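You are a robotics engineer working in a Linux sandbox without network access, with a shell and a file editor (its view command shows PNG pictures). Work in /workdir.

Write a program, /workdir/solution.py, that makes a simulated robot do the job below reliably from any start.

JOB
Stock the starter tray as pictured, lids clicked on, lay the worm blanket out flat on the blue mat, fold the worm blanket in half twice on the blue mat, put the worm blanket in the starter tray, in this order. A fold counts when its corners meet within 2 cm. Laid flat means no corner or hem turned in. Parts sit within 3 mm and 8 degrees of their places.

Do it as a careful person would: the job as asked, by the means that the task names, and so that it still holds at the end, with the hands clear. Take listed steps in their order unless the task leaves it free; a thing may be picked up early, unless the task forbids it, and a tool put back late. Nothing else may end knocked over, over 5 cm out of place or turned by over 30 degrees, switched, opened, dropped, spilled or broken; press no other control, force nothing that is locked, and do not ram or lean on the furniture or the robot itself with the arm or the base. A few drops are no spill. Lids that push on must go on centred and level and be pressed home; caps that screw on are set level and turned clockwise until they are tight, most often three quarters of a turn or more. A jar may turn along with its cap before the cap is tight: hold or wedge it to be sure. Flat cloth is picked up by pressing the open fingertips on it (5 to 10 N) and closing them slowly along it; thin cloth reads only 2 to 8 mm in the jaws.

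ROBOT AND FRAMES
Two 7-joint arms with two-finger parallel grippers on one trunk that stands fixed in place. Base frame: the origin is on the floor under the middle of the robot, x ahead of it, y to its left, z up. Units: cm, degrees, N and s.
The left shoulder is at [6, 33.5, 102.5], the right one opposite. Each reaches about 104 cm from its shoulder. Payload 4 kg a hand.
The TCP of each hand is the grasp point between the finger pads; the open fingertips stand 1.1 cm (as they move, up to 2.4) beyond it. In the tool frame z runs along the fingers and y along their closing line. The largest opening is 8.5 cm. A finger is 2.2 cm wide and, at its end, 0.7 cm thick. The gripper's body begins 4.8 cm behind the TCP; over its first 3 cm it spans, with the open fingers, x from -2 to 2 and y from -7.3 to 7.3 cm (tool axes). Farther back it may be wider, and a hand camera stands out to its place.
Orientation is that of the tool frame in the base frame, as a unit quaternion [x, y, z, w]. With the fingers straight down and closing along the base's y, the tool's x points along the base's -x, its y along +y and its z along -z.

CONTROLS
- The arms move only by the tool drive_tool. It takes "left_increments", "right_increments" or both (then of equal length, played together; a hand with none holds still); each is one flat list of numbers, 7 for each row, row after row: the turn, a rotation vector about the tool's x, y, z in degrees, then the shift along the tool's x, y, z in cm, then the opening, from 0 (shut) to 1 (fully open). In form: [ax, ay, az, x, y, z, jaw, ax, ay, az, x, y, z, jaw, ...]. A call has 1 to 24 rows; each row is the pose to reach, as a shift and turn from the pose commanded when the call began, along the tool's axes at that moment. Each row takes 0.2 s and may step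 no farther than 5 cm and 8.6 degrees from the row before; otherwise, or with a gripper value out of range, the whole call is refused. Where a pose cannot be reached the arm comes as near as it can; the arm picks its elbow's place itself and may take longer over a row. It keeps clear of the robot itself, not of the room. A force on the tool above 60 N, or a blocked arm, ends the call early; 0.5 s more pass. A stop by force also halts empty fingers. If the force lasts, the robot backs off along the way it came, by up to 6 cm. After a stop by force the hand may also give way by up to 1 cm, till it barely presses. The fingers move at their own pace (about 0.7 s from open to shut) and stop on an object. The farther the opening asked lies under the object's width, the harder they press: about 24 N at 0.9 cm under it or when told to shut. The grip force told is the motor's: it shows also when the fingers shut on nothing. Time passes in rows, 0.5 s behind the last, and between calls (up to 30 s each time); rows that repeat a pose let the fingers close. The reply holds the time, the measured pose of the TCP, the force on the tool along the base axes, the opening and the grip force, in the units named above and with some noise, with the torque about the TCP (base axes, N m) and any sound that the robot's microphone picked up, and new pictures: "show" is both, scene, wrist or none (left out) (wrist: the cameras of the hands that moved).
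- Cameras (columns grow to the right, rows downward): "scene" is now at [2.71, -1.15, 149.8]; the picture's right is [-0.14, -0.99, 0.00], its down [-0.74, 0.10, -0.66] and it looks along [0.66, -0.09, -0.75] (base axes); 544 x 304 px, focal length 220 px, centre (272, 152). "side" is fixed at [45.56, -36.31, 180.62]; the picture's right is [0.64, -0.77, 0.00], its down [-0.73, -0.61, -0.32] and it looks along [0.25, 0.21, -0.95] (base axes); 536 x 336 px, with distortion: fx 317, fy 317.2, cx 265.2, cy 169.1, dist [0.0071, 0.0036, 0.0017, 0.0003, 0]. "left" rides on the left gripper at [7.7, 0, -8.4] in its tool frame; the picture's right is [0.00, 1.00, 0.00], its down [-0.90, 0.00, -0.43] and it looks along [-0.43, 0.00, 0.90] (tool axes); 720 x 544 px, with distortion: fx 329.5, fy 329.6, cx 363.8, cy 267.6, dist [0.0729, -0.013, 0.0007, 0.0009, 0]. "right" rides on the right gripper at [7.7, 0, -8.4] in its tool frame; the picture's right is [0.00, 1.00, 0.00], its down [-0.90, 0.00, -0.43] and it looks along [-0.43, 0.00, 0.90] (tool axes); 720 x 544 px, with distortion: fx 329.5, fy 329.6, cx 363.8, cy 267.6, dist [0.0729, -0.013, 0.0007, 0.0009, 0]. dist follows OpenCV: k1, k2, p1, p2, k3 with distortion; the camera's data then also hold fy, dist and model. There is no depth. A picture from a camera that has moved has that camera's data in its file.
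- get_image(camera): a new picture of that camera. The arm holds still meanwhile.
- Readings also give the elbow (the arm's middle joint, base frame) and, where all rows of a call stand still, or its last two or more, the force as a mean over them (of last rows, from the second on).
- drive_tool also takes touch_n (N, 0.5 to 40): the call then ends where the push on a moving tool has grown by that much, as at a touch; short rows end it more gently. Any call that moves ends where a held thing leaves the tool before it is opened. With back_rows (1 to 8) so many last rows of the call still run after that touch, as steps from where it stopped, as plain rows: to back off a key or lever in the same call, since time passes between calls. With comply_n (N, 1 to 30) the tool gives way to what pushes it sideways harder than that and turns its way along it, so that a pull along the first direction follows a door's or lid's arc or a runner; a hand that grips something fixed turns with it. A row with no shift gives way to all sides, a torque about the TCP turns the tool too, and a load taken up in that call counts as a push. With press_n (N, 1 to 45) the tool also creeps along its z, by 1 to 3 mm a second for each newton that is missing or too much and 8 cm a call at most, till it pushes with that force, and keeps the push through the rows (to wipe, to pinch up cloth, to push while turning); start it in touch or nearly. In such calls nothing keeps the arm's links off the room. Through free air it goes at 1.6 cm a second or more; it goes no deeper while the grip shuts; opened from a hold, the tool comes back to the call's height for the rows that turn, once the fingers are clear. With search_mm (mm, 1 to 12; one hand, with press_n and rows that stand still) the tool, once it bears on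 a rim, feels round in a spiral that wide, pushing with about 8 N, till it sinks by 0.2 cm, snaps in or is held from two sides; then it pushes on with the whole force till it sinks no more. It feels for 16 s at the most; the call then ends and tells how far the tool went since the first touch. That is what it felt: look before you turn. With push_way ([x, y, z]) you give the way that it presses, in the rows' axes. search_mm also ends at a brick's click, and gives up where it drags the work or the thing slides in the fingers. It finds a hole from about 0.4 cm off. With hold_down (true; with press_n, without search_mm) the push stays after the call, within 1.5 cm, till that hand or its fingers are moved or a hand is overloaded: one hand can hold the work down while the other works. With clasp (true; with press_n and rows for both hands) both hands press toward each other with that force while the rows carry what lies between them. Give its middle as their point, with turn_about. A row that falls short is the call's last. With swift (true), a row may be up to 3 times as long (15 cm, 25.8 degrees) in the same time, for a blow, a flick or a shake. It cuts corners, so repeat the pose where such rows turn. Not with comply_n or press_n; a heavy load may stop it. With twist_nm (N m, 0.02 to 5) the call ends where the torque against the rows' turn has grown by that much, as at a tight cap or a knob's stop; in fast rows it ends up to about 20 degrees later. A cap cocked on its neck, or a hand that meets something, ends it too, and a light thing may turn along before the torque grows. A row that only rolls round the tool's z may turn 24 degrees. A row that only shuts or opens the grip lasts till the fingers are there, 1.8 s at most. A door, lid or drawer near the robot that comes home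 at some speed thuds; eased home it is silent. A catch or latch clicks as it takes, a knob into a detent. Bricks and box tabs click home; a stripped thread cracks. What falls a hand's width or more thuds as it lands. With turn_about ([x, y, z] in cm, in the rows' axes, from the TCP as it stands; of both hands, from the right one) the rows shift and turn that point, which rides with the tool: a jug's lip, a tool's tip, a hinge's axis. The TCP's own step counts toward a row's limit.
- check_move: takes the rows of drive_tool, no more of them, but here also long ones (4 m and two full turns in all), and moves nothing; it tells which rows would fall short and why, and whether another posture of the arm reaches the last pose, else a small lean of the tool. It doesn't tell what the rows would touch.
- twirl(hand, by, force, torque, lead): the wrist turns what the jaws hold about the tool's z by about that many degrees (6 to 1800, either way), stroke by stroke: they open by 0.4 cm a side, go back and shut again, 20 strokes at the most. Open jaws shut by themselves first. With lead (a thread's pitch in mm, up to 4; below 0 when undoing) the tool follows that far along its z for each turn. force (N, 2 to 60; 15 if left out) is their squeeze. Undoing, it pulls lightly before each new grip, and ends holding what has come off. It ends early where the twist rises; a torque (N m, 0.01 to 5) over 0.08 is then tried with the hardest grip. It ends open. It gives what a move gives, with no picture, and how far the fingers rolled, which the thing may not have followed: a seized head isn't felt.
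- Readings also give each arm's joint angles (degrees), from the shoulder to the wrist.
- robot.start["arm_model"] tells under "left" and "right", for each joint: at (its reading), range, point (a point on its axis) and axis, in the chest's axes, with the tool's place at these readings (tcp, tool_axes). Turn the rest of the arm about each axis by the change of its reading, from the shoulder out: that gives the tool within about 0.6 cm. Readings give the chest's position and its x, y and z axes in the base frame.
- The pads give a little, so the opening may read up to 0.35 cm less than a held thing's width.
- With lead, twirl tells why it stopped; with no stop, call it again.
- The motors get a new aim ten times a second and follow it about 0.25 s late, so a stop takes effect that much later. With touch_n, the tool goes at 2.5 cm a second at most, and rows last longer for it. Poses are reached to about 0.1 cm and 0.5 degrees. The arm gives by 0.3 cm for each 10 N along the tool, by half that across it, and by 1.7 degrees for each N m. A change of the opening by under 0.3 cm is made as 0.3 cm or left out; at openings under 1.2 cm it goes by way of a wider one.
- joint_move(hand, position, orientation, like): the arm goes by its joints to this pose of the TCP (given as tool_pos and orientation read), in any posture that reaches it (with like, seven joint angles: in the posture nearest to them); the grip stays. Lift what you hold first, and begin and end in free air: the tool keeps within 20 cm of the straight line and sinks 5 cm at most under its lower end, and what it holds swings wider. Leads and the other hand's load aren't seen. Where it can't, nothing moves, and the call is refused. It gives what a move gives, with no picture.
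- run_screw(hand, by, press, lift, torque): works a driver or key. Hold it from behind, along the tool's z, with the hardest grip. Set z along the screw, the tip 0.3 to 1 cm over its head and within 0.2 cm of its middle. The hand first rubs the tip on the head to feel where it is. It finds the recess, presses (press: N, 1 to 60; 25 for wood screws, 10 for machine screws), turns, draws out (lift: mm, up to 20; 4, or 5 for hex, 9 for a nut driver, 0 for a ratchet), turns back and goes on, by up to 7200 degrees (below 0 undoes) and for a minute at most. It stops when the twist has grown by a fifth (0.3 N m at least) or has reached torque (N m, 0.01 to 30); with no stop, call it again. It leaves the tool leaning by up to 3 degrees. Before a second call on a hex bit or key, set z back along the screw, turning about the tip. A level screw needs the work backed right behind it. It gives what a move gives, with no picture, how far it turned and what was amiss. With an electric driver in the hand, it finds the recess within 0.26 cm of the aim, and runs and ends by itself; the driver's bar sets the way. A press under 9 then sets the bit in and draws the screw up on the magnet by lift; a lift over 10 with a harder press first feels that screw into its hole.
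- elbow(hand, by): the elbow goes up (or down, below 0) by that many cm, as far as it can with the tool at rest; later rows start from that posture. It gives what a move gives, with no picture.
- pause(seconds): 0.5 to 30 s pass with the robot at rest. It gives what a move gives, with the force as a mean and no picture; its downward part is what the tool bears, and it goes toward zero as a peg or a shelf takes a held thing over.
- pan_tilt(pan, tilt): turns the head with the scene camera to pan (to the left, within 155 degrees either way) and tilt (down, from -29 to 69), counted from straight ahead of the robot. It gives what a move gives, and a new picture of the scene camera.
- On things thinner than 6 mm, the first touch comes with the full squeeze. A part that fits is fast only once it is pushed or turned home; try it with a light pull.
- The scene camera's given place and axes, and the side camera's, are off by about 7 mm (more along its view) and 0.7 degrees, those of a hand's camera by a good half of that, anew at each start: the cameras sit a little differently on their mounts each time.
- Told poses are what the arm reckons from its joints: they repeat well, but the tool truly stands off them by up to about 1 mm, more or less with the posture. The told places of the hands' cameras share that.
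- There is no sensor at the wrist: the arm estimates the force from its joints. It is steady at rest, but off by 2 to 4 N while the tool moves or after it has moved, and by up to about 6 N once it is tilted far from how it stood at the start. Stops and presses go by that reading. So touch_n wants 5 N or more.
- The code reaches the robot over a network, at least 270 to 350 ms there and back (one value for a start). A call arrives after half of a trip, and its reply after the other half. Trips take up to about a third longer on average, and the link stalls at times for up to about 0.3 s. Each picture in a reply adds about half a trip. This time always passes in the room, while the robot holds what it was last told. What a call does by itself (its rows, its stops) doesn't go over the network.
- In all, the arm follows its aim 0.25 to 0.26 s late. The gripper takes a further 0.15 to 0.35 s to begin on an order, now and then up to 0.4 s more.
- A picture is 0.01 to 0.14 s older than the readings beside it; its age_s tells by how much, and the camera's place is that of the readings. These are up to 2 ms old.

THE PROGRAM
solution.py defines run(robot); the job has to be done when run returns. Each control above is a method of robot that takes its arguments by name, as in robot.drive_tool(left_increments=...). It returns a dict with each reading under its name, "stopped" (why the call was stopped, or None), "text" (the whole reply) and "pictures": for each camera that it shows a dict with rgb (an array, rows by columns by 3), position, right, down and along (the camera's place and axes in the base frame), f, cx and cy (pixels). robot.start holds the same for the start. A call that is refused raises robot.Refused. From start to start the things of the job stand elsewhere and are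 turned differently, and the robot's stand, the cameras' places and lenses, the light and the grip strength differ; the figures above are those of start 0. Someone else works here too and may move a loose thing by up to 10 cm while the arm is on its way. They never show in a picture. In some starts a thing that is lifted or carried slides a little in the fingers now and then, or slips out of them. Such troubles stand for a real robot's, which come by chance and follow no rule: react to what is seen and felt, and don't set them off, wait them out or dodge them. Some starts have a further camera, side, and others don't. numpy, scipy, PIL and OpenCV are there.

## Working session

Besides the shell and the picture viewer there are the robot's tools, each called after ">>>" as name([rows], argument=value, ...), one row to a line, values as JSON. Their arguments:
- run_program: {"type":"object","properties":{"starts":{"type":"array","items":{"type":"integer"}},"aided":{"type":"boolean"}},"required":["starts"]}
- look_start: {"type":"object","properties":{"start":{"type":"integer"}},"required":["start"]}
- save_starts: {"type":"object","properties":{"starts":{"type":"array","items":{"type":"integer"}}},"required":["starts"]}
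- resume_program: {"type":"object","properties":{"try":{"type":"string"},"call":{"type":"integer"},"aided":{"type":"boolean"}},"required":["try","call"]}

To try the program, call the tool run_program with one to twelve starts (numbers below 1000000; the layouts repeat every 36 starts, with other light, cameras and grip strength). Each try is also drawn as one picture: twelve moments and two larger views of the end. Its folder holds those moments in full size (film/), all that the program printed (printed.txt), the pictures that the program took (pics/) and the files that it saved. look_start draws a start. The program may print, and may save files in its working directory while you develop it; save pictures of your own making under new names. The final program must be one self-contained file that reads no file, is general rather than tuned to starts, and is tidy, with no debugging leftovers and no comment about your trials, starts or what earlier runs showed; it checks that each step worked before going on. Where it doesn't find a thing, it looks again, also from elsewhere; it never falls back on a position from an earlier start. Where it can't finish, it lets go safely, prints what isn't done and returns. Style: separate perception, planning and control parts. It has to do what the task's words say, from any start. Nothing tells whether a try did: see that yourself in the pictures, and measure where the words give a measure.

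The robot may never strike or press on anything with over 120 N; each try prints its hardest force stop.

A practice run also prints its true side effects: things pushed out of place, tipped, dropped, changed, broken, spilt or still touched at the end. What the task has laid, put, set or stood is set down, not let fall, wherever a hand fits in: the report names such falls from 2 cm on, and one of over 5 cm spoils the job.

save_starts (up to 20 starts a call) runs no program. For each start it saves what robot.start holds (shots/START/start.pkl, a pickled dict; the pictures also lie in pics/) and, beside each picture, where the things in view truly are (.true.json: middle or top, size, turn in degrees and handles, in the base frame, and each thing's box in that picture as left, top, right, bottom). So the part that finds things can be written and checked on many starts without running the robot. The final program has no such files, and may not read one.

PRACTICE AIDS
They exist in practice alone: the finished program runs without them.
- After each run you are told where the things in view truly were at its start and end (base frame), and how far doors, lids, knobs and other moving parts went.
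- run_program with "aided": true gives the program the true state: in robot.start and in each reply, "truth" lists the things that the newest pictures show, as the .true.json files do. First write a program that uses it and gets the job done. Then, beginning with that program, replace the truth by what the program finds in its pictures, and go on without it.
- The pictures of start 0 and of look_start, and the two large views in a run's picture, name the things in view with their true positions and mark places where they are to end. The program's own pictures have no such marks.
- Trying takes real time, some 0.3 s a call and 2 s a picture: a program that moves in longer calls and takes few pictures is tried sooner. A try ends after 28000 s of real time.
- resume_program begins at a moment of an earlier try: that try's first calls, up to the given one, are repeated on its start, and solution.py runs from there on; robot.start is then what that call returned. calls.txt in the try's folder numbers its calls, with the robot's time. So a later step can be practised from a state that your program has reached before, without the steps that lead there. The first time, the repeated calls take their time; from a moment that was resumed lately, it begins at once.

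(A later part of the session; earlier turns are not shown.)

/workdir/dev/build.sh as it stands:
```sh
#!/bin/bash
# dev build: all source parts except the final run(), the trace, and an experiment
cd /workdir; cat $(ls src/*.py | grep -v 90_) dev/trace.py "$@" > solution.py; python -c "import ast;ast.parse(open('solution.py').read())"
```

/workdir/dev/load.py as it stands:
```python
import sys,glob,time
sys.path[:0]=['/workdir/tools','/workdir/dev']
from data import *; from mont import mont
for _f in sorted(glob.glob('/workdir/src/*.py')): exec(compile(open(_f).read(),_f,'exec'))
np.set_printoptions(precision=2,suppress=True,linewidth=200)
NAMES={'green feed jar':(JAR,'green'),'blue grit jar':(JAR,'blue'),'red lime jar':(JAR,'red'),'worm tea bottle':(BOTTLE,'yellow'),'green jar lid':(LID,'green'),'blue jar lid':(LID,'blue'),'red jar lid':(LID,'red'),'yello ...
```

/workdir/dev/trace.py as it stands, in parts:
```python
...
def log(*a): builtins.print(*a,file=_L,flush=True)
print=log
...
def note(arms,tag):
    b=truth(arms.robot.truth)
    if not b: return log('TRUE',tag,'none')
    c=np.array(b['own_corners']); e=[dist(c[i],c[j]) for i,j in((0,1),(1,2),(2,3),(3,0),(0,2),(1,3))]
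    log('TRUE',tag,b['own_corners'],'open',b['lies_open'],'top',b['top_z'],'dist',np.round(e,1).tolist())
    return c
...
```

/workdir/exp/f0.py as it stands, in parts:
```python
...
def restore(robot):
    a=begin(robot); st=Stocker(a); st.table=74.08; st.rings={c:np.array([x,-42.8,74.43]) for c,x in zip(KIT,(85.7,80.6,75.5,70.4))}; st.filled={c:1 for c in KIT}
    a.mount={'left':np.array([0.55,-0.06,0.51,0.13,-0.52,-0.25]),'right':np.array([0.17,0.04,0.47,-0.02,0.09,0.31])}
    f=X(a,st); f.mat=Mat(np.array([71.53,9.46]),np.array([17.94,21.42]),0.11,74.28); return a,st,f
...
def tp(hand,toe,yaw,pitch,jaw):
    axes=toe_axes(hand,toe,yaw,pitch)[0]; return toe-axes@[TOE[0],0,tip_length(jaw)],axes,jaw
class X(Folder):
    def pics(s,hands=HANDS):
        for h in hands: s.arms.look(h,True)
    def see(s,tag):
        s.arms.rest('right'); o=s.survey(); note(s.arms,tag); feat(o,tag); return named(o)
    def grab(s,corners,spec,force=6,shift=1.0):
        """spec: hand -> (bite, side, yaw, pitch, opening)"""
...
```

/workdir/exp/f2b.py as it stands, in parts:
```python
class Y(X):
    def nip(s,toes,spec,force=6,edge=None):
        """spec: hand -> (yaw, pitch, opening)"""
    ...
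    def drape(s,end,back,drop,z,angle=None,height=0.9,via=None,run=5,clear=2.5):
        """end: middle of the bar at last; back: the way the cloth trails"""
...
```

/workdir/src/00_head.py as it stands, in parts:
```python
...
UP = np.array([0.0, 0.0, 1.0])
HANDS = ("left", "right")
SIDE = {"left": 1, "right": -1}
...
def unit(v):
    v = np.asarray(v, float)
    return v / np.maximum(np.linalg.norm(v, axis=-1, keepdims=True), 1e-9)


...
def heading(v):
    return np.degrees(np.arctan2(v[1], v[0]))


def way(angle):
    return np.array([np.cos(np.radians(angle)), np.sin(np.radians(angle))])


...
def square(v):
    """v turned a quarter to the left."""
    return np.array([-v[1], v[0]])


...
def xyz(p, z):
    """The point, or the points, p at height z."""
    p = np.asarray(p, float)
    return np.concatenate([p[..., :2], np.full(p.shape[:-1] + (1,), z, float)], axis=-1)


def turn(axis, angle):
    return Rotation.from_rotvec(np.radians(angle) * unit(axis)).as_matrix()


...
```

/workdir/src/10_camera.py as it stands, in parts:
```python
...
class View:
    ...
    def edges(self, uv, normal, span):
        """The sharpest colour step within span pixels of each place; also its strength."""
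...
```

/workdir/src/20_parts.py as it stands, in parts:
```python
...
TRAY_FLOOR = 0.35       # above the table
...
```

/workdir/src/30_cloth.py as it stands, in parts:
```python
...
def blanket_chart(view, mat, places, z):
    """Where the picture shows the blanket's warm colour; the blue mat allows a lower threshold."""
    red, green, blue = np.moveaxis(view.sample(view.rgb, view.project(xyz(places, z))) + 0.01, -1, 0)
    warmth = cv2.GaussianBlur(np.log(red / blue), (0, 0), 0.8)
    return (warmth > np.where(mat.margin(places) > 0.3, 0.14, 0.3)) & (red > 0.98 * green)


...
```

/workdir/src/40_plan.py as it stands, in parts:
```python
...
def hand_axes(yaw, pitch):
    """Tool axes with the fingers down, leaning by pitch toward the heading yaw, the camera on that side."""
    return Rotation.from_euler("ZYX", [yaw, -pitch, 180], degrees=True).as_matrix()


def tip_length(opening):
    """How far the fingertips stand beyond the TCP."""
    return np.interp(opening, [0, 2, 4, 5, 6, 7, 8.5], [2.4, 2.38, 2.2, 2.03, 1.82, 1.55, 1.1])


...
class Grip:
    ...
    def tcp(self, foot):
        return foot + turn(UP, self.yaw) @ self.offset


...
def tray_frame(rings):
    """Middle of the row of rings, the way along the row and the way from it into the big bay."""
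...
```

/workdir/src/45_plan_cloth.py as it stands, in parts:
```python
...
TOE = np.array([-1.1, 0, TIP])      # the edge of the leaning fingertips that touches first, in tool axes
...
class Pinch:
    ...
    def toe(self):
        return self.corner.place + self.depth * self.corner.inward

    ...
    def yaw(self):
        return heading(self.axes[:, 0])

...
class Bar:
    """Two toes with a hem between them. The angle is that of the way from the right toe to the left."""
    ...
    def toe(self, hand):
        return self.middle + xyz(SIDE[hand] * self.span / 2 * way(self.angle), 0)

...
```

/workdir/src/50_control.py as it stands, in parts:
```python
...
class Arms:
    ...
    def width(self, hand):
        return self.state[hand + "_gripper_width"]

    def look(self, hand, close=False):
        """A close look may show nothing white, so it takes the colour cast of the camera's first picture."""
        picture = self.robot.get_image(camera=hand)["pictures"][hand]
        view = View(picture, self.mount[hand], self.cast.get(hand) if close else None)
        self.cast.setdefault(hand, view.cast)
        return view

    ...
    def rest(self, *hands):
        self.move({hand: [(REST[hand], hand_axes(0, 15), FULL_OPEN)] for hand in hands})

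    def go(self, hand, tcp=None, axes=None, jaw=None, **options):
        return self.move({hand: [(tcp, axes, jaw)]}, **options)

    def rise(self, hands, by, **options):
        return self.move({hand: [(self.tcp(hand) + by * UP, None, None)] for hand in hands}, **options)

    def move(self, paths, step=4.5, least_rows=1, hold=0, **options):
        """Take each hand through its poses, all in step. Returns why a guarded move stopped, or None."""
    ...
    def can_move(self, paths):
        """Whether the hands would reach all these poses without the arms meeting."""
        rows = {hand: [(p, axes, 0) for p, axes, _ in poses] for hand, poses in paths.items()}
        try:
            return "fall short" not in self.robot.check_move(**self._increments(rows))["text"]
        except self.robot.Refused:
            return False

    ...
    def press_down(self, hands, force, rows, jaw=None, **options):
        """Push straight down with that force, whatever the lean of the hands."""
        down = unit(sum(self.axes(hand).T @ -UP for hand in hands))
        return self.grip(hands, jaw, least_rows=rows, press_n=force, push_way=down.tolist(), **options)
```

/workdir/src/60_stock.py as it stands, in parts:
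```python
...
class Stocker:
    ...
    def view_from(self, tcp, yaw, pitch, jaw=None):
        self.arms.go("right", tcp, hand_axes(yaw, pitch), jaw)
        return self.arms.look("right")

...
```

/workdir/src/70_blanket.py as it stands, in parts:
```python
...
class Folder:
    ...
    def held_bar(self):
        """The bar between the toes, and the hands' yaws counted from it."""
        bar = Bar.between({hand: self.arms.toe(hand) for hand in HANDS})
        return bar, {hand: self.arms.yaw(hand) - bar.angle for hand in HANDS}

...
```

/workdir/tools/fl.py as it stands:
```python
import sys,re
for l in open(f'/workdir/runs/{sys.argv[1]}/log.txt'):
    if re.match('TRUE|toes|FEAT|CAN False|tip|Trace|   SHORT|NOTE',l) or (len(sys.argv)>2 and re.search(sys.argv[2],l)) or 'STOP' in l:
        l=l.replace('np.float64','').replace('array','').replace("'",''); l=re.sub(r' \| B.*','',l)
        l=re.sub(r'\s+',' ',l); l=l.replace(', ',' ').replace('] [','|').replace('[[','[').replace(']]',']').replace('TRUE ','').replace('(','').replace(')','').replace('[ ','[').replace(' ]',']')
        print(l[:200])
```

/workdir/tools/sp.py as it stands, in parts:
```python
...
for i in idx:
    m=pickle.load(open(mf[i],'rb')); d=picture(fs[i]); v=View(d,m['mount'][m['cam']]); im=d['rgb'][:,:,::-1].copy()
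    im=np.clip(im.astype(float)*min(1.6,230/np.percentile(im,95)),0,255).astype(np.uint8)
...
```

```bash
cd /workdir && cat src/70_blanket.py exp/c1.py
```

```text
# ======================================================================== the job: the blanket


class Folder:
    """Lays the blanket out, folds it and packs it, with both hands."""

    MAT_AREA = (45, 100, -25, 45)
    SURVEYS = {"left": (((63, 11, 109), 0, 15), ((56, 11, 116), 0, 25)),
               "right": (((62, 3, 106), 20, 20), ((56, 0, 114), 20, 28))}

    def __init__(self, arms, stocker):
        self.arms = arms
        self.stocker = stocker
        self.mat = None

    # ---- looking

    def view_from(self, hand, tcp, yaw, pitch):
        self.arms.go(hand, tcp, hand_axes(yaw, pitch), FULL_OPEN)
        return self.arms.look(hand)

    def find_mat(self):
        """Find the mat with the right camera, and by its border the seat of the left one."""
        views = {}
        for hand in reversed(HANDS):
            self.arms.rest(OTHER[hand])
            views[hand] = [self.view_from(hand, *spot) for spot in self.SURVEYS[hand]]
        for view in views["right"] + views["left"]:
            mat = find_mat(view, self.stocker.table + MAT_THICK, self.MAT_AREA)
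            seated = mat and seat_on_mat(mat, views["right"], views["left"])
            if seated:
                self.mat, self.arms.mount["left"] = seated
                return
        raise Trouble("the blue mat was not found")

    def survey(self, hand="left", spots=None):
        for spot in spots or self.SURVEYS[hand]:
            outline = find_blanket(self.view_from(hand, *spot), self.mat, tray_corners(self.stocker.rings))
            if outline:
                return outline
        raise Trouble("the blanket was not found")

    def obstacles(self):
        return posts(self.stocker.rings, self.stocker.table) + self.stocker.seated_parts()

    # ---- taking and leaving

    def approach(self, pinches):
        return {hand: [pinch.pose(self.mat.z + up) for up in (14, 5)] for hand, pinch in pinches.items()}

    def take(self, pinches):
        """Pinch each corner, after a close look at it."""
        arms, z = self.arms, self.mat.z
        arms.move(self.approach(pinches))
        for hand, pinch in pinches.items():
            if dist(arms.tcp(hand), pinch.pose(z + 5)[0]) > 2:
                raise Trouble("a corner is out of reach")
            tip = find_tip(arms.look(hand, close=True), self.mat, pinch.corner)
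            if tip is None and pinch.corner.flaw < 4:
                raise Trouble("a corner is no longer where it was seen")
            if tip is not None:
                pinch.corner = replace(pinch.corner, place=tip)
        arms.move({hand: [pinch.pose(z + up) for up in (2.5, 0.5)] for hand, pinch in pinches.items()}, step=1.5)
        arms.press_down(pinches, 6, 3)
        arms.press_down(pinches, 6, 4, jaw=0, hold=1)
        arms.rise(pinches, 0.5, hold=2)
        self.check_held(pinches)

    def check_held(self, hands):
        if any(self.arms.width(hand) < 0.08 for hand in hands):
            raise Trouble("the blanket is not in the fingers")

    def let_go(self, hands):
        self.arms.grip(hands, 4.4, least_rows=3, hold=1)
        self.arms.rise(hands, 9, step=3)

    def held_bar(self):
        """The bar between the toes, and the hands' yaws counted from it."""
        bar = Bar.between({hand: self.arms.toe(hand) for hand in HANDS})
        return bar, {hand: self.arms.yaw(hand) - bar.angle for hand in HANDS}

    def back_off(self):
        """After trouble: lay down what still hangs in the fingers, and take the hands away."""
        arms = self.arms
        holding = [hand for hand in HANDS if arms.jaw[hand] < 1 and arms.width(hand) > 0.08]
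        for hand in HANDS:
            if hand not in holding:
                arms.go(hand, xyz(arms.tcp(hand), max(arms.tcp(hand)[2], self.mat.z + 14)), jaw=4.4)
                arms.rest(hand)
        if holding:
            places = {hand: self.mat.at(-6, 12 * SIDE[hand]) for hand in holding}
            heights = (max([self.mat.z + 8] + [arms.toe(hand)[2] for hand in holding]), self.mat.z + 2)
            arms.move({hand: [toe_pose(hand, xyz(place, z), radial(hand, place)) for z in heights]
                       for hand, place in places.items()}, step=3)
            self.let_go(holding)
            arms.rest(*holding)

    # ---- laying out

    def draw_strip(self, hand):
        """Let the blanket hang from one hand, and draw it out across the mat toward that hand's side."""
        arms, side = self.arms, SIDE[hand]

        def pose(left, up, yaw, pitch):
            return toe_pose(hand, xyz(self.mat.at(-11.5, side * left - 4.5), self.mat.z + up), -side * yaw, pitch)

        arms.move({hand: [(arms.tcp(hand) + 16 * UP, None, None), pose(-19, 44, 50, 40)]}, step=4, hold=1)
        self.check_held([hand])
        arms.move({hand: [pose(-20, 39, 50, 40), pose(17, 6, 85, 25), pose(23, 1.5, 85, 25)]}, step=3)

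    def take_diagonal(self, outline):
        """Pass the blanket from hand to hand by its lowest point, till the two hold opposite corners."""
        arms, z = self.arms, self.mat.z
        hand, pinch = plan_first_pinch(outline, z, self.obstacles())
        arms.rest(OTHER[hand])
        self.take({hand: pinch})
        for count in range(6):
            self.draw_strip(hand)
            free = OTHER[hand]
            strip = self.survey(free, [(xyz(self.mat.at(-13.5, 12 * SIDE[free] - 4.5), z + up), 0, 15) for up in (26, 32)])
            tail = strip.farthest(arms.toe(hand)[:2])
            opposite = dist(tail.place, arms.toe(hand)[:2]) > 40 - 0.6 * count
            if not opposite:
                self.let_go([hand])
                arms.rest(hand)
            self.take({free: plan_pinch(free, replace(tail, flaw=9), z, 1.6, 5.5)})
            if opposite:
                return
            hand = free
        raise Trouble("two opposite corners were not found")

    def open_up(self, outline):
        """From a heap: hang the blanket by its diagonal and lay it down doubled, which shows the other two corners."""
        arms = self.arms
        self.take_diagonal(outline)
        held, yaws = self.held_bar()
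        self.swing(*plan_doubling(self.mat, held), yaws)
        self.let_go(["left"])
        corner = plan_next_corner(self.survey(), arms.toe("right")[:2])
        if corner is None:
            return self.let_go(["right"])
        self.take({"left": plan_pinch("left", corner, self.mat.z)})
        self.spread(SHORT, 1)

    def swing(self, lifting, laying, yaws):
        self.arms.move(bar_paths(lifting, yaws), step=3.2, hold=3)
        self.check_held(HANDS)
        self.arms.move(bar_paths(laying, yaws), step=2.4)

    def spread(self, hem, body):
        held, yaws = self.held_bar()
        self.swing(*plan_spreading(self.mat, held, hem, body), yaws)
        self.let_go(HANDS)

    def improve(self, outline):
        """Spread the blanket from its best hem, or open it up anew if it shows none."""
        for hem in plan_hems(outline, self.mat, self.obstacles())[:4]:
            if self.arms.can_move(self.approach(hem.pinches)):
                self.take(hem.pinches)
                return self.spread(hem.length, hem.body)
        return self.open_up(outline)
def feat(o,tag=''):
    c=o.frame(); log('FEAT',tag,'cover %.2f'%o.cover,'sides',np.round([dist(c[i].place,c[(i+1)%4].place) for i in range(4)],1).tolist(),'flaw',[round(q.flaw,1) for q in c],'bulge',[round(o.bulge(c[i],c[(i+1)%4]),1) for i in range(4)],'at',[np.round(q.place,1).tolist() for q in c])
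    s=sorted(dist(c[i].place,c[(i+1)%4].place) for i in range(4))
    return s
def named(o):
    c=o.frame(); m=np.mean([q.place for q in c],axis=0)
    return {(int(np.sign(q.place[0]-m[0])),int(np.sign(q.place[1]-m[1]))):q for q in c}
class X(Folder):
    def survey(s,*a,**k):
        o=Folder.survey(s,*a,**k); note(s.arms,'survey'); return o
    def spread(s,hem,body):
        arms=s.arms; log('SPREAD',hem,body,s.rel)
        held,yaws=s.held_bar(); s.swing(*plan_spreading(s.mat,held,hem,body),yaws); note(arms,'drawn')
        bar=s.held_bar()[0]; s.last={h:arms.toe(h)[:2] for h in HANDS}
        if s.rel=='press':
            arms.press_down(HANDS,4,3); arms.press_down(HANDS,4,6,jaw=4.4,hold=1); arms.rise(HANDS,9,step=3)
        elif s.rel=='pull':
            out={h:xyz(unit(SIDE[h]*way(bar.angle)-body*square(way(bar.angle))),0) for h in HANDS}
            arms.grip(HANDS,1.4,hold=2); arms.move({h:[(arms.tcp(h)+3*out[h]-0.2*UP,None,None),(arms.tcp(h)+3*out[h]+9*UP,None,4.4)] for h in HANDS},step=1.0)
        else: s.let_go(HANDS)
        note(arms,'released')
    def smooth(s,corners,how,z=0):
        arms=s.arms; P={h:plan_pinch(h,c,s.mat.z) for h,c in corners.items()}; z=s.mat.z+z
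        def at(h,deep,up,jaw=0):
            p=P[h]; mid=xyz(p.corner.place+deep*p.corner.inward,z+up); t=toe_pose(h,mid,p.yaw,15,jaw); return t
        if how=='brush':
            arms.move({h:[at(h,5.5,6),at(h,5.5,2.5),at(h,4.5,0.5)] for h in P},step=2.5); arms.move({h:[at(h,-2,0.5)] for h in P},step=1.2)
        else:
            d={'pat':1.8,'spread':2.5,'wipe':2.6}[how]
            arms.move({h:[at(h,d,7),at(h,d,2.5),at(h,d,0.8)] for h in P},step=2.5); arms.press_down(P,4,4)
            if how=='spread': arms.press_down(P,4,6,jaw=4.0,hold=1)
            if how=='wipe':
                down=unit(sum(arms.axes(h).T@-UP for h in P))
                arms.move({h:[(arms.tcp(h)-xyz(2.0*P[h].corner.inward,0),None,None)] for h in P},step=0.4,press_n=3,push_way=down.tolist())
        arms.rise(P,8,step=2.5); note(arms,'after '+how)
    def fold(s,o,tops,bottoms,share,layers):
        arms=s.arms; C=named(o); z=s.mat.z
        P={h:plan_pinch(h,C[tops[h]],z,*((1.5,4.4) if layers==1 else (1.9,5.6))) for h in HANDS}
        log('FOLD',layers,share,{h:(round(p.yaw),round(p.strain)) for h,p in P.items()})
        arms.can_move(s.approach(P)); s.take(P); note(arms,'pinched')
        low={h:C[bottoms[h]] for h in HANDS}
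        goals={h:xyz(low[h].place+0.8*low[h].inward,z+0.6+0.5*layers) for h in HANDS}
        for sh in (share,share/2,0):
            turns={h:sh*wrap(heading(low[h].inward)-heading(P[h].corner.inward)) for h in HANDS}
            path=plan_fold({h:arms.toe(h) for h in HANDS},{h:arms.yaw(h) for h in HANDS},goals,turns)
            if arms.can_move({h:p[2::3]+p[-1:] for h,p in path.items()}): break
        arms.move(path,hold=1); note(arms,'over'); log('toes',{h:(arms.toe(h),round(arms.yaw(h))) for h in HANDS},'low',{h:low[h].place for h in HANDS})
        for h in HANDS: arms.look(h,True)
        arms.grip(HANDS,4.4,least_rows=3,hold=1); arms.rise(HANDS,6,step=2); note(arms,'released')
        for h in HANDS: arms.look(h,True)
        s.smooth(low,'brush',0.3*layers)
        for h in HANDS: arms.look(h,True)
        s.smooth(low,'pat',0.3*layers)
        arms.rest('right'); o=s.survey(); feat(o,'folded'); return o
    def pack(s,o):
        arms=s.arms; C=named(o); z=s.mat.z
        middle,along,inward=tray_frame(s.stocker.rings); centre=middle+17.3*inward
        s.take({'left':plan_pinch('left',C[-1,1],z,2.3,6.5),'right':plan_pinch('right',C[-1,-1],z,2.3,6.5)}); note(arms,'pinched')
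        held,yaws=s.held_bar(); floor=s.stocker.table+TRAY_FLOOR
        bar=lambda ahead,up:Bar(xyz(centre+ahead*along,floor+up),heading(inward),held.span+0.3)
        lifting=[held,replace(held,middle=held.middle+[8,-2,11]),replace(held,middle=held.middle+[9,-6,18]),bar(8,18)]
        s.swing(lifting,[lifting[-1],bar(8,11),bar(-2,3),bar(-5,1.0)],yaws); note(arms,'in tray')
        arms.grip(HANDS,4.0,least_rows=3,hold=1); arms.rise(HANDS,12,step=2.5); note(arms,'released')
        arms.rest('left'); s.stocker.view_from((70,-27,100),0,15,8.5); arms.rest('right'); note(arms,'END')
def main(robot):
    a=begin(robot); k=which(robot)
    for h in HANDS: a.unwind(h)
    st=Stocker(a)
    try: st.stock()
    except Trouble as e: log('GAVE UP',e)
    log('STOCKED',st.filled,a.mount,'table',st.table)
    f=X(a,st); f.rel=('plain','press','pull')[k%3]; f.find_mat(); log('MAT',f.mat,a.mount)
    for it in range(7):
        try:
            a.rest('right'); o=f.survey(); s=feat(o,'it%d'%it)
            if s[0]>SHORT-1.8 and s[2]>LONG-2.3 and o.cover>0.9 and it>0 and abs(named(o)[1,1].place[1]-named(o)[1,-1].place[1])>32: break
            f.improve(o)
        except Trouble as e: log('TROUBLE',e); f.back_off()
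    else: return log('NOT FLAT')
    c=o.frame(); f.smooth({h:min(c,key=lambda q:dist(q.place,f.last[h])) for h in HANDS},('spread','wipe')[k%2])
    a.rest('right'); o=f.survey(); feat(o,'smoothed')
    share=(0,0.5,1)[k//4]
    o=f.fold(o,{'left':(1,-1),'right':(-1,-1)},{'left':(1,1),'right':(-1,1)},share,1)
    o=f.fold(o,{'left':(1,1),'right':(1,-1)},{'left':(-1,1),'right':(-1,-1)},share,2)
    st.follow_tray(); f.pack(o)
```

```bash
cd /workdir && sed -i "s/v=View(d,m\['mount'\]\[m\['cam'\]\])/v=View(d,m['mount'].get(m['cam']))/" tools/sp.py && python tools/sp.py 020_start0 7:22 4 0.62 && grep -n "PIC" runs/020_start0/log.txt | cut -c1-60
```

```text
3:3 PIC main:1500<run right
6:6 PIC survey:1208<see<first left
20:13 PIC pics:1408<nip<first left | B [[53.8, 26.3, 74.7], 
21:14 PIC pics:1408<nip<first right
27:17 PIC pics:1408<drape<first left | B [[55.8, 20.7, 76.3]
28:18 PIC pics:1408<drape<first right | B [[55.8, 20.4, 76.2
35:22 PIC pics:1408<drape<first left
36:23 PIC pics:1408<drape<first right
39:26 PIC survey:1208<see<first left
45:29 PIC grab:1419<main<run left
47:30 PIC grab:1419<main<run right
55:35 PIC pics:1408<grab<main left
56:36 PIC pics:1408<grab<main right
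61:38 PIC pics:1408<main<run left | B [[52.7, 12.8, 102.3], 
62:39 PIC pics:1408<main<run right | B [[52.7, 12.8, 102.3],
65:41 PIC pics:1408<main<run left | B [[70.8, 13.7, 85.2], [
66:42 PIC pics:1408<main<run right
69:44 PIC pics:1408<main<run left | B [[61.6, 13.9, 78.9], [
70:45 PIC pics:1408<main<run right
78:49 PIC pics:1408<free<main left
79:50 PIC pics:1408<free<main right
82:53 PIC survey:1208<see<main left
88:56 PIC grab:1419<pack<main left
90:57 PIC grab:1419<pack<main right
98:62 PIC pics:1408<grab<pack left
99:63 PIC pics:1408<grab<pack right
108:67 PIC pics:1408<drape<pack left | B [[84.0, -17.7, 92.3
109:68 PIC pics:1408<drape<pack right
116:72 PIC pics:1408<drape<pack left
117:73 PIC pics:1408<drape<pack right
121:77 PIC pack:1498<main<run right
```

View /workdir/v/a.png

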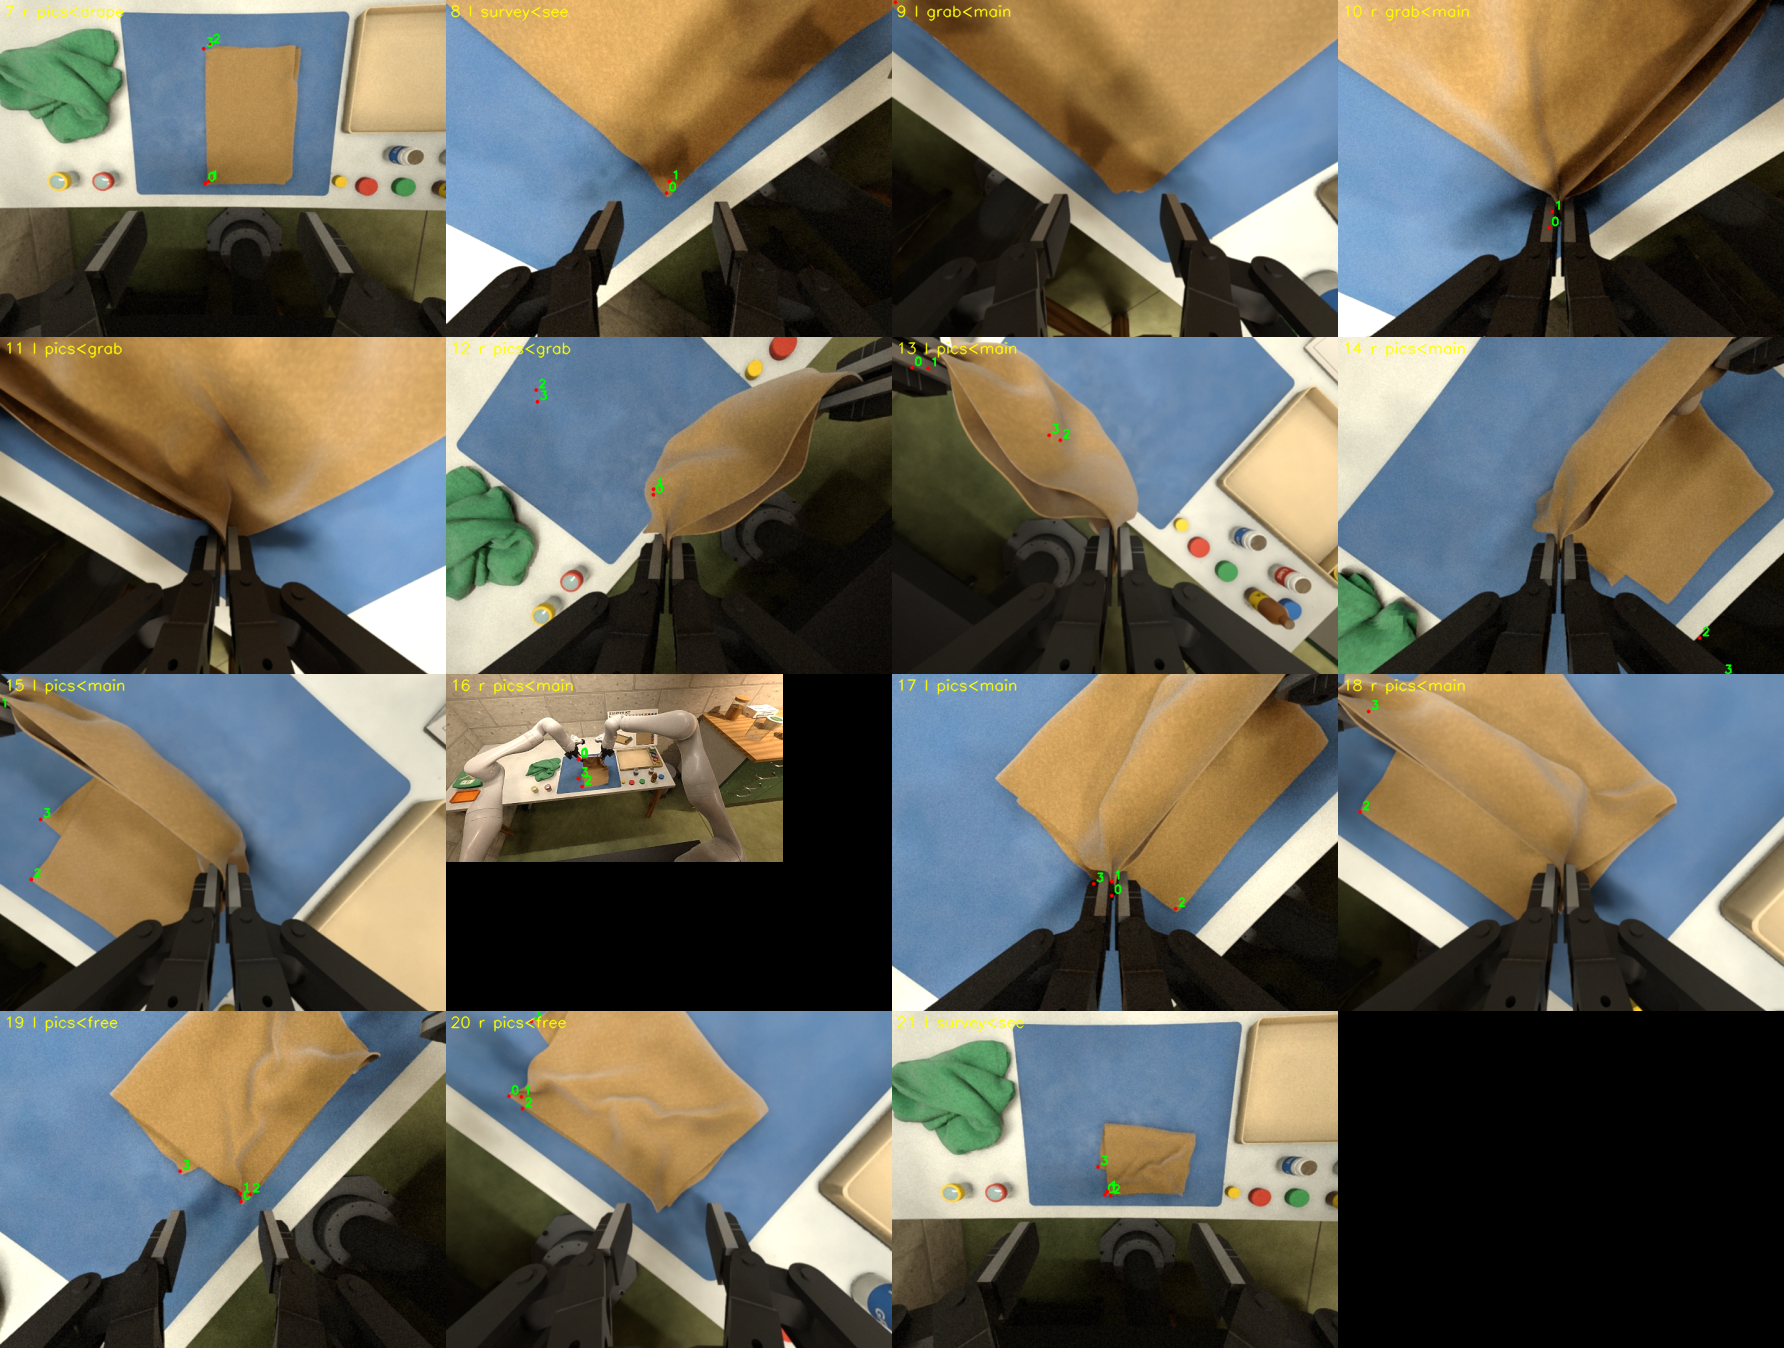

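```bash
cd /workdir
cat > exp/f5.py <<'E'
def rolled(hand,toe,yaw,pitch,jaw,roll):
    p,axes,_=tp(hand,toe,yaw,pitch,jaw); axes=turn(xyz(way(yaw),0),-SIDE[hand]*roll)@axes
    return toe-axes@[TOE[0],0,tip_length(jaw)],axes,jaw
class Z(Y):
    def first(s,offset=0):
        C=s.see('start'); P={k:c.place for k,c in C.items()}
        far,near=(P[1,1]+P[1,-1])/2+[0,offset],(P[-1,1]+P[-1,-1])/2+[0,offset]; d=unit(far-near); y=heading(d)
        s.arms.go('left',(72,14,102),hand_axes(0,28),4)
        s.nip({'left':far-2.0*d,'right':near+1.3*d},{'left':(y,28,4.0),'right':(y,22,4.0)})
        s.drape(np.array([67.8,-2.5]),np.array([0,1.0]),16.3,s.mat.z,angle=0)
        return s.see('fold1')
    def sides(s,edges,bite=2.0,op=3.8,roll=3,force=6):
        arms,z=s.arms,s.mat.z; along=unit(edges['left']-edges['right']); fw=-square(along); y=heading(fw)
        def pose(h,up): return rolled(h,xyz(edges[h]-1.05*fw+SIDE[h]*(op/2-bite)*along,z+up),y,0,op,roll)
        P={h:[pose(h,14),pose(h,4)] for h in HANDS}; log('CAN',arms.can_move(P)); arms.move(P)
        for h in HANDS:
            v=arms.look(h,True); ts=np.arange(-2.5,2.5,0.02)
            pl=edges[h]+SIDE[h]*ts[:,None,None]*along+np.arange(0,2.5,.1)[None,:,None]*fw
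            e=np.median(ts[np.argmin(blanket_chart(v,s.mat,pl,z+0.3),axis=0)]); log('NOTE edge',h,e); edges[h]=edges[h]+SIDE[h]*e*along
        arms.move({h:[pose(h,0.7)] for h in HANDS},step=1.2); arms.press_down(HANDS,force,4)
        down=unit(sum(arms.axes(h).T@-UP for h in HANDS))
        arms.move({h:[(arms.tcp(h)-xyz(SIDE[h]*(op/2-0.35)*along,0),None,0)] for h in HANDS},least_rows=8,hold=1,press_n=force,push_way=down.tolist())
        arms.rise(HANDS,0.9,hold=3); note(arms,'pinched'); log('toes',edges,{h:(arms.toe(h),round(arms.yaw(h)),arms.width(h)) for h in HANDS}); s.pics()
    def lay(s,end,back,drop,z,height=1.2,run=4,clear=2.5):
        arms=s.arms; held,_=s.held_bar(); A={h:(arms.axes(h)) for h in HANDS}
        bar=lambda d,up:Bar(xyz(end+d*back,z+up),held.angle,held.span+0.2)
        def paths(bars): return {h:[(b.toe(h)-A[h]@TOE,A[h],None) for b in bars] for h in HANDS}
        top=replace(held,middle=xyz(held.middle,s.mat.z+drop+clear),span=held.span+0.2)
        lifting=[top,bar(drop+run,drop+clear)]; laying=[bar(drop+run,drop+0.9),bar(drop+run-5,drop-1.8),bar(2.5,2.4),bar(0,height)]
        log('CAN',arms.can_move(paths(lifting+laying)))
        arms.move(paths(lifting[:1]),step=2.0,hold=3); note(arms,'lifted'); s.pics()
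        arms.move(paths(lifting[1:]),step=2.0,hold=4); note(arms,'hanging')
        arms.move(paths(laying),step=1.5); note(arms,'laid'); s.pics()
        arms.move({h:[(arms.tcp(h)+xyz(SIDE[h]*1.4*way(held.angle),0),None,3.6)] for h in HANDS},least_rows=5,hold=1); note(arms,'opened')
        arms.rise(HANDS,10,step=2.5); note(arms,'released'); s.pics()
    def pack(s,C):
        a,st=s.arms,s.stocker
        s.grab({'left':C[-1,1],'right':C[-1,-1]},{'left':(0.9,0.9,-45,0,7.4),'right':(0.5,0.5,45,0,6.2)},force=6,shift=0.5)
        middle,along,inward=tray_frame(st.rings)
        s.drape(middle+17.0*inward-6.5*along,along,12.0,st.table+TRAY_FLOOR,angle=90,height=1.0,run=1.5,clear=4.5,via=[Bar(np.array([70,-6,91.]),90,s.held_bar()[0].span)])
        a.rise(HANDS,4); a.rest('left'); st.view_from((70,-27,100),0,15,8.5); note(a,'END')
def main(robot):
    a,st,f=restore(robot); f.__class__=Z; a.rise(HANDS,10); a.rest('right'); a.look('right')
    C=f.first(0.4); P={k:c.place for k,c in C.items()}
    f.sides({'left':(P[1,1]+P[-1,1])/2,'right':(P[1,-1]+P[-1,-1])/2})
    f.lay(np.array([70.5,f.held_bar()[0].middle[1]]),np.array([-1.0,0]),11.8,f.mat.z)
    f.pack(f.see('fold2'))
E
dev/build.sh exp/f0.py exp/f2b.py exp/f5.py && python dev/mock.py flat,f1,f2 2>&1 | tail -5; grep -c . /tmp/mock/log.txt; tail -5 /tmp/mock/log.txt | cut -c1-200; cat dev/mock.py
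python - <<'E'
exec(open('/workdir/dev/load.py').read())
a=turn([1,0,0],-3)@hand_axes(0,0); print(a)
E
```

```text
132
73 t104/7 pack:1539<main<run  l[ 70.27 -18.63  92.06] F[0 0 0] w3.6 g0 r[ 70.5  -32.74  92.06] F[0 0 0] w3.6 g0   
74 t108/7 rest:870<pack<main  l[ 52.  32. 104.] F[0 0 0] w8.5 g0   
75 t110/7 pack:1539<main<run  r[ 70. -27. 100.] F[0 0 0] w8.5 g0   
76 PIC pack:1539<main<run right
TRUE END none
# kinematic stand-in that draws a scripted blanket; only to catch slips in the code
import sys,os,pickle,numpy as np,cv2
from scipy.spatial.transform import Rotation as Rot
os.makedirs('/tmp/mock',exist_ok=True); os.chdir('/tmp/mock')
G={}; exec(compile(open('/workdir/solution.py').read(),'solution.py','exec'),G)
SH={'heap':[(60,0),(63,-3),(70,2),(74,10),(68,18),(61,14)],'strip':[(60,-13),(65,5),(60,27),(54,8)],'tri':[(56,-15),(75,0),(68,6),(74,14),(56,26)],
 'skew':[(55,-10),(81,-10),(80,26),(62,25),(55,15)],'flat':[(54.7,-9),(80.9,-9),(80.9,27.3),(54.7,27.3)],'f1':[(54.7,9),(80.9,9),(80.9,27.3),(54.7,27.3)],'f2':[(54.7,9),(68,9),(68,27.3),(54.7,27.3)]}
class R:
    class Refused(Exception): pass
    def __init__(s,seq):
        s.p={'left':np.array([52.85,12.69,100.75]),'right':np.array([44.,-31,104])}; s.R={h:Rot.from_quat([0,1,0,0]).as_matrix() for h in s.p}; s.j={h:8.5 for h in s.p}; s.t=0; s.seq=list(seq); s.cur=seq[0]; s.start=s.rep(); s.worst=0
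    def rep(s):
        d=dict(t=s.t,stopped=None,text='t: 0')
        for h in s.p: d.update({h+'_tool_pos':np.round(s.p[h],2).tolist(),h+'_orientation':Rot.from_matrix(s.R[h]).as_quat().tolist(),h+'_wrist_force':[0,0,0],h+'_gripper_width':round(max(s.j[h],0.3),2),h+'_grip_force':0,h+'_joint angles':[0]*7})
        return d
    def joint_move(s,hand,position,orientation,like=None): s.p[hand]=np.array(position,float); s.R[hand]=Rot.from_quat(orientation).as_matrix(); return s.rep()
    def check_move(s,**k): return dict(text='every row is in reach')
    def pause(s,seconds): return s.rep()
    def drive_tool(s,**k):
        for h in s.p:
            if h+'_increments' in k:
                a=np.array(k[h+'_increments']).reshape(-1,7); assert 1<=len(a)<=24; b=np.vstack([np.zeros(7),a])
                assert np.linalg.norm(np.diff(b[:,3:6],axis=0),axis=1).max()<=5.0
                r=Rot.from_rotvec(b[:,:3],degrees=True); assert np.degrees((r[:-1].inv()*r[1:]).magnitude()).max()<=8.6
                for row in a:
                    w=np.linalg.norm(s.p[h]+s.R[h]@row[3:6]-31*(s.R[h]@Rot.from_rotvec(row[:3],degrees=True).as_matrix())[:,2]-G['SHOULDER'][h])
                    if w>71.5: G['log']('   FAR',h,round(w,1),s.p[h]+s.R[h]@row[3:6])
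                s.p[h]=s.p[h]+s.R[h]@a[-1,3:6]; s.R[h]=s.R[h]@r[-1].as_matrix(); s.j[h]=a[-1,6]*8.5
        s.t+=len(a)*0.2+1; return s.rep()
    def get_image(s,camera):
        if camera=='scene': return s.rep()
        h=camera; R=s.R[h]; d=dict(position=s.p[h]+R@[7.7,0,-8.4],right=R@[0,1,0],down=R@[-.9028,0,-.43],along=R@[-.43,0,.9028],f=329.5,cx=363.8,cy=267.6)
        f=sys._getframe()
        while f and f.f_code.co_name not in('survey',): f=f.f_back
        if f and s.seq: s.cur=s.seq.pop(0)
        u,v=np.meshgrid(np.arange(720),np.arange(544)); ray=d['along']+((u-363.8)/329.5)[...,None]*d['right']+((v-267.6)/329.5)[...,None]*d['down']
        P=d['position']+ray*((74.2-d['position'][2])/np.minimum(ray[...,2],-.01))[...,None]
        T=np.full((1200,1400,3),200,np.uint8); g=lambda q:np.round((np.array(q,float)[:,::-1]-[-60,10])*10).astype(np.int32)
        cv2.fillPoly(T,[g([(53.5,-12),(89.5,-12),(89.5,31),(53.5,31)])],(50,90,160)); cv2.fillPoly(T,[g(SH[s.cur])],(170,125,80))
        d['rgb']=cv2.remap(T,((P[...,1]+60)*10).astype(np.float32),((P[...,0]-10)*10).astype(np.float32),1); r=s.rep(); r['pictures']={h:d}; return r
def stock(s): s.rings={c:np.array([x,-42.8,74.35]) for c,x in zip(G['KIT'],(85.7,80.6,75.5,70.4))}; s.filled={c:2 for c in s.rings}
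G['Stocker'].stock=stock; G['Stocker'].follow_tray=lambda s:None
G['run'](R(sys.argv[1].split(',')))
[[ 1.    0.    0.  ]
 [ 0.   -1.   -0.05]
 [ 0.    0.05 -1.  ]]
```

>>> resume_program(try="runs/014_start0", call=251, aided=true)

```text
start 0: the program ran to its end; ended at 654 s after 76 calls; force stops 0; side effects: none; picture: runs/021_start0/film.png
truly, at the start (base frame, cm): green feed jar middle [62.9, -15.8, 76.7], turned -85.0 degrees; blue grit jar middle [63.0, -23.9, 76.7], turned -110.0 degrees; red lime jar middle [62.4, -34.8, 76.7], turned -53.0 degrees; worm tea bottle middle [55.7, -34.5, 78.2], turned 18.0 degrees; green jar lid middle [56.0, -26.8, 74.7], turned -94.0 degrees; blue jar lid middle [58.3, -41.3, 74.7], turned -87.0 degrees; red jar lid middle [56.0, -19.4, 74.7], turned -64.0 degrees; yellow bottle cap middle [57.1, -13.7, 74.8], turned -80.0 degrees; worm blanket middle [67.0, 6.8, 76.3], its own corners [[65.1, 10.3, 74.3], [60.9, -3.6, 75.1], [66.4, 13.2, 79.0], [67.2, 19.8, 74.3]], 23% lying open; blue mat top [71.5, 9.5, 74.2], turned -90.0 degrees; starter tray top [78.0, -26.3, 74.4], turned -90.0 degrees; red bug viewer middle [57.5, 36.0, 76.0], turned -90.0 degrees; yellow bug viewer middle [57.5, 44.5, 76.0], turned -90.0 degrees; green t-shirt middle [76.2, 41.9, 76.6], its own corners (two of the hem, then the upper outer ends) [[78.0, 41.1, 74.1], [74.6, 47.0, 74.1], [72.4, 50.6, 74.5], [82.8, 34.6, 74.1]], the middle of its top edge [76.2, 53.4, 74.1], 23% lying open; starter tray middle [78.0, -29.5, 75.5], turned -90.0 degrees
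truly, at the end (base frame, cm): green feed jar middle [85.8, -42.8, 77.1], turned -70.0 degrees; blue grit jar middle [63.0, -23.9, 76.7], turned -110.0 degrees; red lime jar middle [62.4, -34.8, 76.7], turned -53.0 degrees; worm tea bottle middle [55.7, -34.5, 78.2], turned 18.0 degrees; green jar lid middle [56.0, -26.8, 74.7], turned -94.0 degrees; blue jar lid middle [58.3, -41.3, 74.7], turned -87.0 degrees; red jar lid middle [56.0, -19.4, 74.7], turned -64.0 degrees; yellow bottle cap middle [57.1, -13.7, 74.8], turned -80.0 degrees; worm blanket middle [80.3, -23.9, 75.4], its own corners [[70.3, -16.7, 75.1], [70.6, -17.0, 74.9], [81.2, -13.4, 75.6], [84.6, -13.8, 77.0]], 31% lying open; blue mat top [71.5, 9.5, 74.2], turned -90.0 degrees; starter tray top [78.1, -26.3, 74.4], turned -90.0 degrees; starter tray middle [78.1, -29.5, 75.5], turned -90.0 degrees; red bug viewer middle [57.5, 36.0, 76.0], turned -90.0 degrees; yellow bug viewer middle [57.5, 44.5, 76.0], turned -90.0 degrees; starter kit leaflet middle [103.4, -29.5, 87.3], turned -90.0 degrees; green t-shirt middle [76.2, 41.9, 76.6], its own corners (two of the hem, then the upper outer ends) [[78.0, 41.1, 74.1], [74.6, 47.0, 74.1], [72.4, 50.6, 74.5], [82.8, 34.6, 74.1]], the middle of its top edge [76.2, 53.4, 74.1], 23% lying open
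```

```bash
cd /workdir && python tools/fl.py 021_start0; python tools/sp.py 021_start0 8:28 5 0.55 60,660,0,480
```

```text
start [54.3 27.7 74.7|55.4 -8.3 74.3|80.7 -9.8 74.7|79.5 27.4 74.7] open 0.92 top 76.0 dist [36.0 25.3 37.2 25.2 45.9 43.1] 
FEAT start cover 0.98 {-1 1: [54.4 27.1] -1 -1: [54.8 -8.7] 1 -1: [80.7 -9.6] 1 1: [79.7 26.9]} flaw [4.5 1.5 1.4 1.8] 
pinched [54.0 26.7 74.7|55.0 -7.6 74.6|81.4 -8.2 74.6|80.2 26.2 74.3] open 0.89 top 76.1 dist [34.3 26.4 34.4 26.2 44.4 42.2] 
toes {left: [78.16 9.09] right: [55.89 9.59]} {left: [78.4  9.11 74.67] -1 0.21 right: [55.83 9.51 74.76] -2 0.23} 
hanging [54.8 18.8 75.9|55.9 18.0 75.7|81.9 17.8 75.6|81.6 19.1 76.2] open 0.07 top 94.5 dist [1.4 26.0 1.5 26.8 27.1 25.7] 
toes {left: [79.25 18.81 93.13] 0 0.21 right: [56.48 18.9  93.1] 0 0.23} 
laid [54.9 14.9 75.3|55.4 14.6 74.7|82.9 14.5 74.3|82.3 14.8 74.5] open 0.49 top 76.5 dist [0.8 27.5 0.7 27.4 28.0 26.9] 
opened [54.9 14.8 75.3|55.4 14.5 74.8|82.9 14.5 74.3|82.3 14.8 74.5] open 0.51 top 75.5 dist [0.8 27.5 0.7 27.4 28.0 26.9] 
released [54.9 14.8 75.3|55.4 14.5 74.8|82.9 14.5 74.3|82.3 14.8 74.5] open 0.51 top 75.5 dist [0.8 27.5 0.7 27.4 28.0 26.9] 
fold1 [54.9 14.8 75.3|55.4 14.5 74.8|82.9 14.5 74.3|82.3 14.8 74.5] open 0.51 top 75.5 dist [0.8 27.5 0.7 27.4 28.0 26.9] 
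FEAT fold1 cover 0.54 {-1 1: [55.0 14.7] -1 -1: [55.4 -3.9] 1 -1: [82.7 -3.9] 1 1: [82.6 14.3]} flaw [0.7 0.6 0.7 2.0] 
NOTE edge left 0.3000000000000025 
NOTE edge right 2.220446049250313e-15 
pinched [55.2 14.9 75.2|55.6 14.6 74.7|82.6 14.5 74.3|81.9 14.7 74.5] open 0.48 top 75.8 dist [0.7 27.0 0.8 26.7 27.4 26.3] 
toes {left: [68.78 14.81] right: [69.05 -3.92]} {left: [67.77 12.95 75.08] 1 0.23 right: [68.03 -2.22 74.79] 1 0.21} 
lifted [62.7 14.3 77.3|65.5 12.9 76.1|74.6 13.0 76.3|75.1 13.5 77.7] open 0.2 top 89.5 dist [3.4 9.1 1.6 12.4 12.0 9.8] 
hanging [49.8 14.5 77.3|53.3 13.0 76.1|61.5 13.0 76.5|62.0 13.5 77.9] open 0.2 top 89.7 dist [4.0 8.2 1.6 12.3 11.8 8.9] 
laid [57.8 15.5 74.9|58.0 14.5 74.7|62.7 13.1 74.3|66.7 13.3 74.3] open 0.29 top 77.1 dist [1.0 4.9 4.0 9.2 5.5 8.8] 
opened [57.7 15.5 75.0|58.0 14.5 74.8|62.7 13.1 74.3|66.7 13.3 74.3] open 0.29 top 77.2 dist [1.1 4.9 4.0 9.3 5.6 8.8] 
released [57.7 15.5 75.0|58.0 14.5 74.8|62.7 13.1 74.3|66.7 13.3 74.3] open 0.29 top 77.2 dist [1.1 4.9 4.0 9.3 5.6 8.8] 
fold2 [57.7 15.5 75.0|58.0 14.5 74.8|62.7 13.1 74.3|66.7 13.3 74.3] open 0.29 top 77.2 dist [1.1 4.9 4.0 9.3 5.6 8.8] 
FEAT fold2 cover 0.31 {1 1: [73.8 13.1] -1 1: [57.7 15.3] -1 -1: [57.6 -3.5] 1 -1: [74.7 -2.9]} flaw [5.9 1.0 0.5 1.5] 
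tip left [57.74 15.29|57.31 15.86] 
tip right [57.59 -3.46|57.28 -3.67] 
pinched [58.3 14.1 76.8|58.9 13.4 75.8|62.6 13.0 74.3|66.7 13.3 74.3] open 0.25 top 77.4 dist [1.4 4.0 4.1 8.8 5.1 7.9] 
toes {left: [58.32 14.16 74.39] -44 right: [57.89 -2.54 74.37] 44} 
 SHORT left 1.0 [10.9 59.1 -46.5 46.8 39.5 64.9 0.7] 
 SHORT right 0.8 [-8.6 52.2 -42.3 59.1 26.2 61.2 21.4] 
hanging [83.6 -17.1 93.9|84.3 -17.6 93.0|80.9 -13.4 75.9|84.5 -13.5 78.0] open 0.15 top 95.5 dist [1.2 17.9 4.2 16.3 18.6 15.6] 
toes {left: [84.85 -17.88 91.17] -36 0.27 right: [84.91 -33.9  91.01] 40 0.27} 
laid [71.5 -17.2 78.6|71.8 -17.5 77.4|81.2 -13.4 75.7|84.5 -13.9 77.0] open 0.28 top 79.0 dist [1.3 10.4 3.6 13.5 10.8 13.2] 
opened [70.3 -16.7 75.1|70.6 -17.0 74.9|81.2 -13.4 75.6|84.6 -13.8 77.0] open 0.31 top 77.7 dist [0.5 11.2 3.7 14.7 11.4 14.5] 
released [70.3 -16.7 75.1|70.6 -17.0 74.9|81.2 -13.4 75.6|84.6 -13.8 77.0] open 0.31 top 77.7 dist [0.5 11.2 3.7 14.7 11.4 14.5] 
END [70.3 -16.7 75.1|70.6 -17.0 74.9|81.2 -13.4 75.6|84.6 -13.8 77.0] open 0.31 top 77.7 dist [0.5 11.2 3.7 14.7 11.4 14.5] 
```

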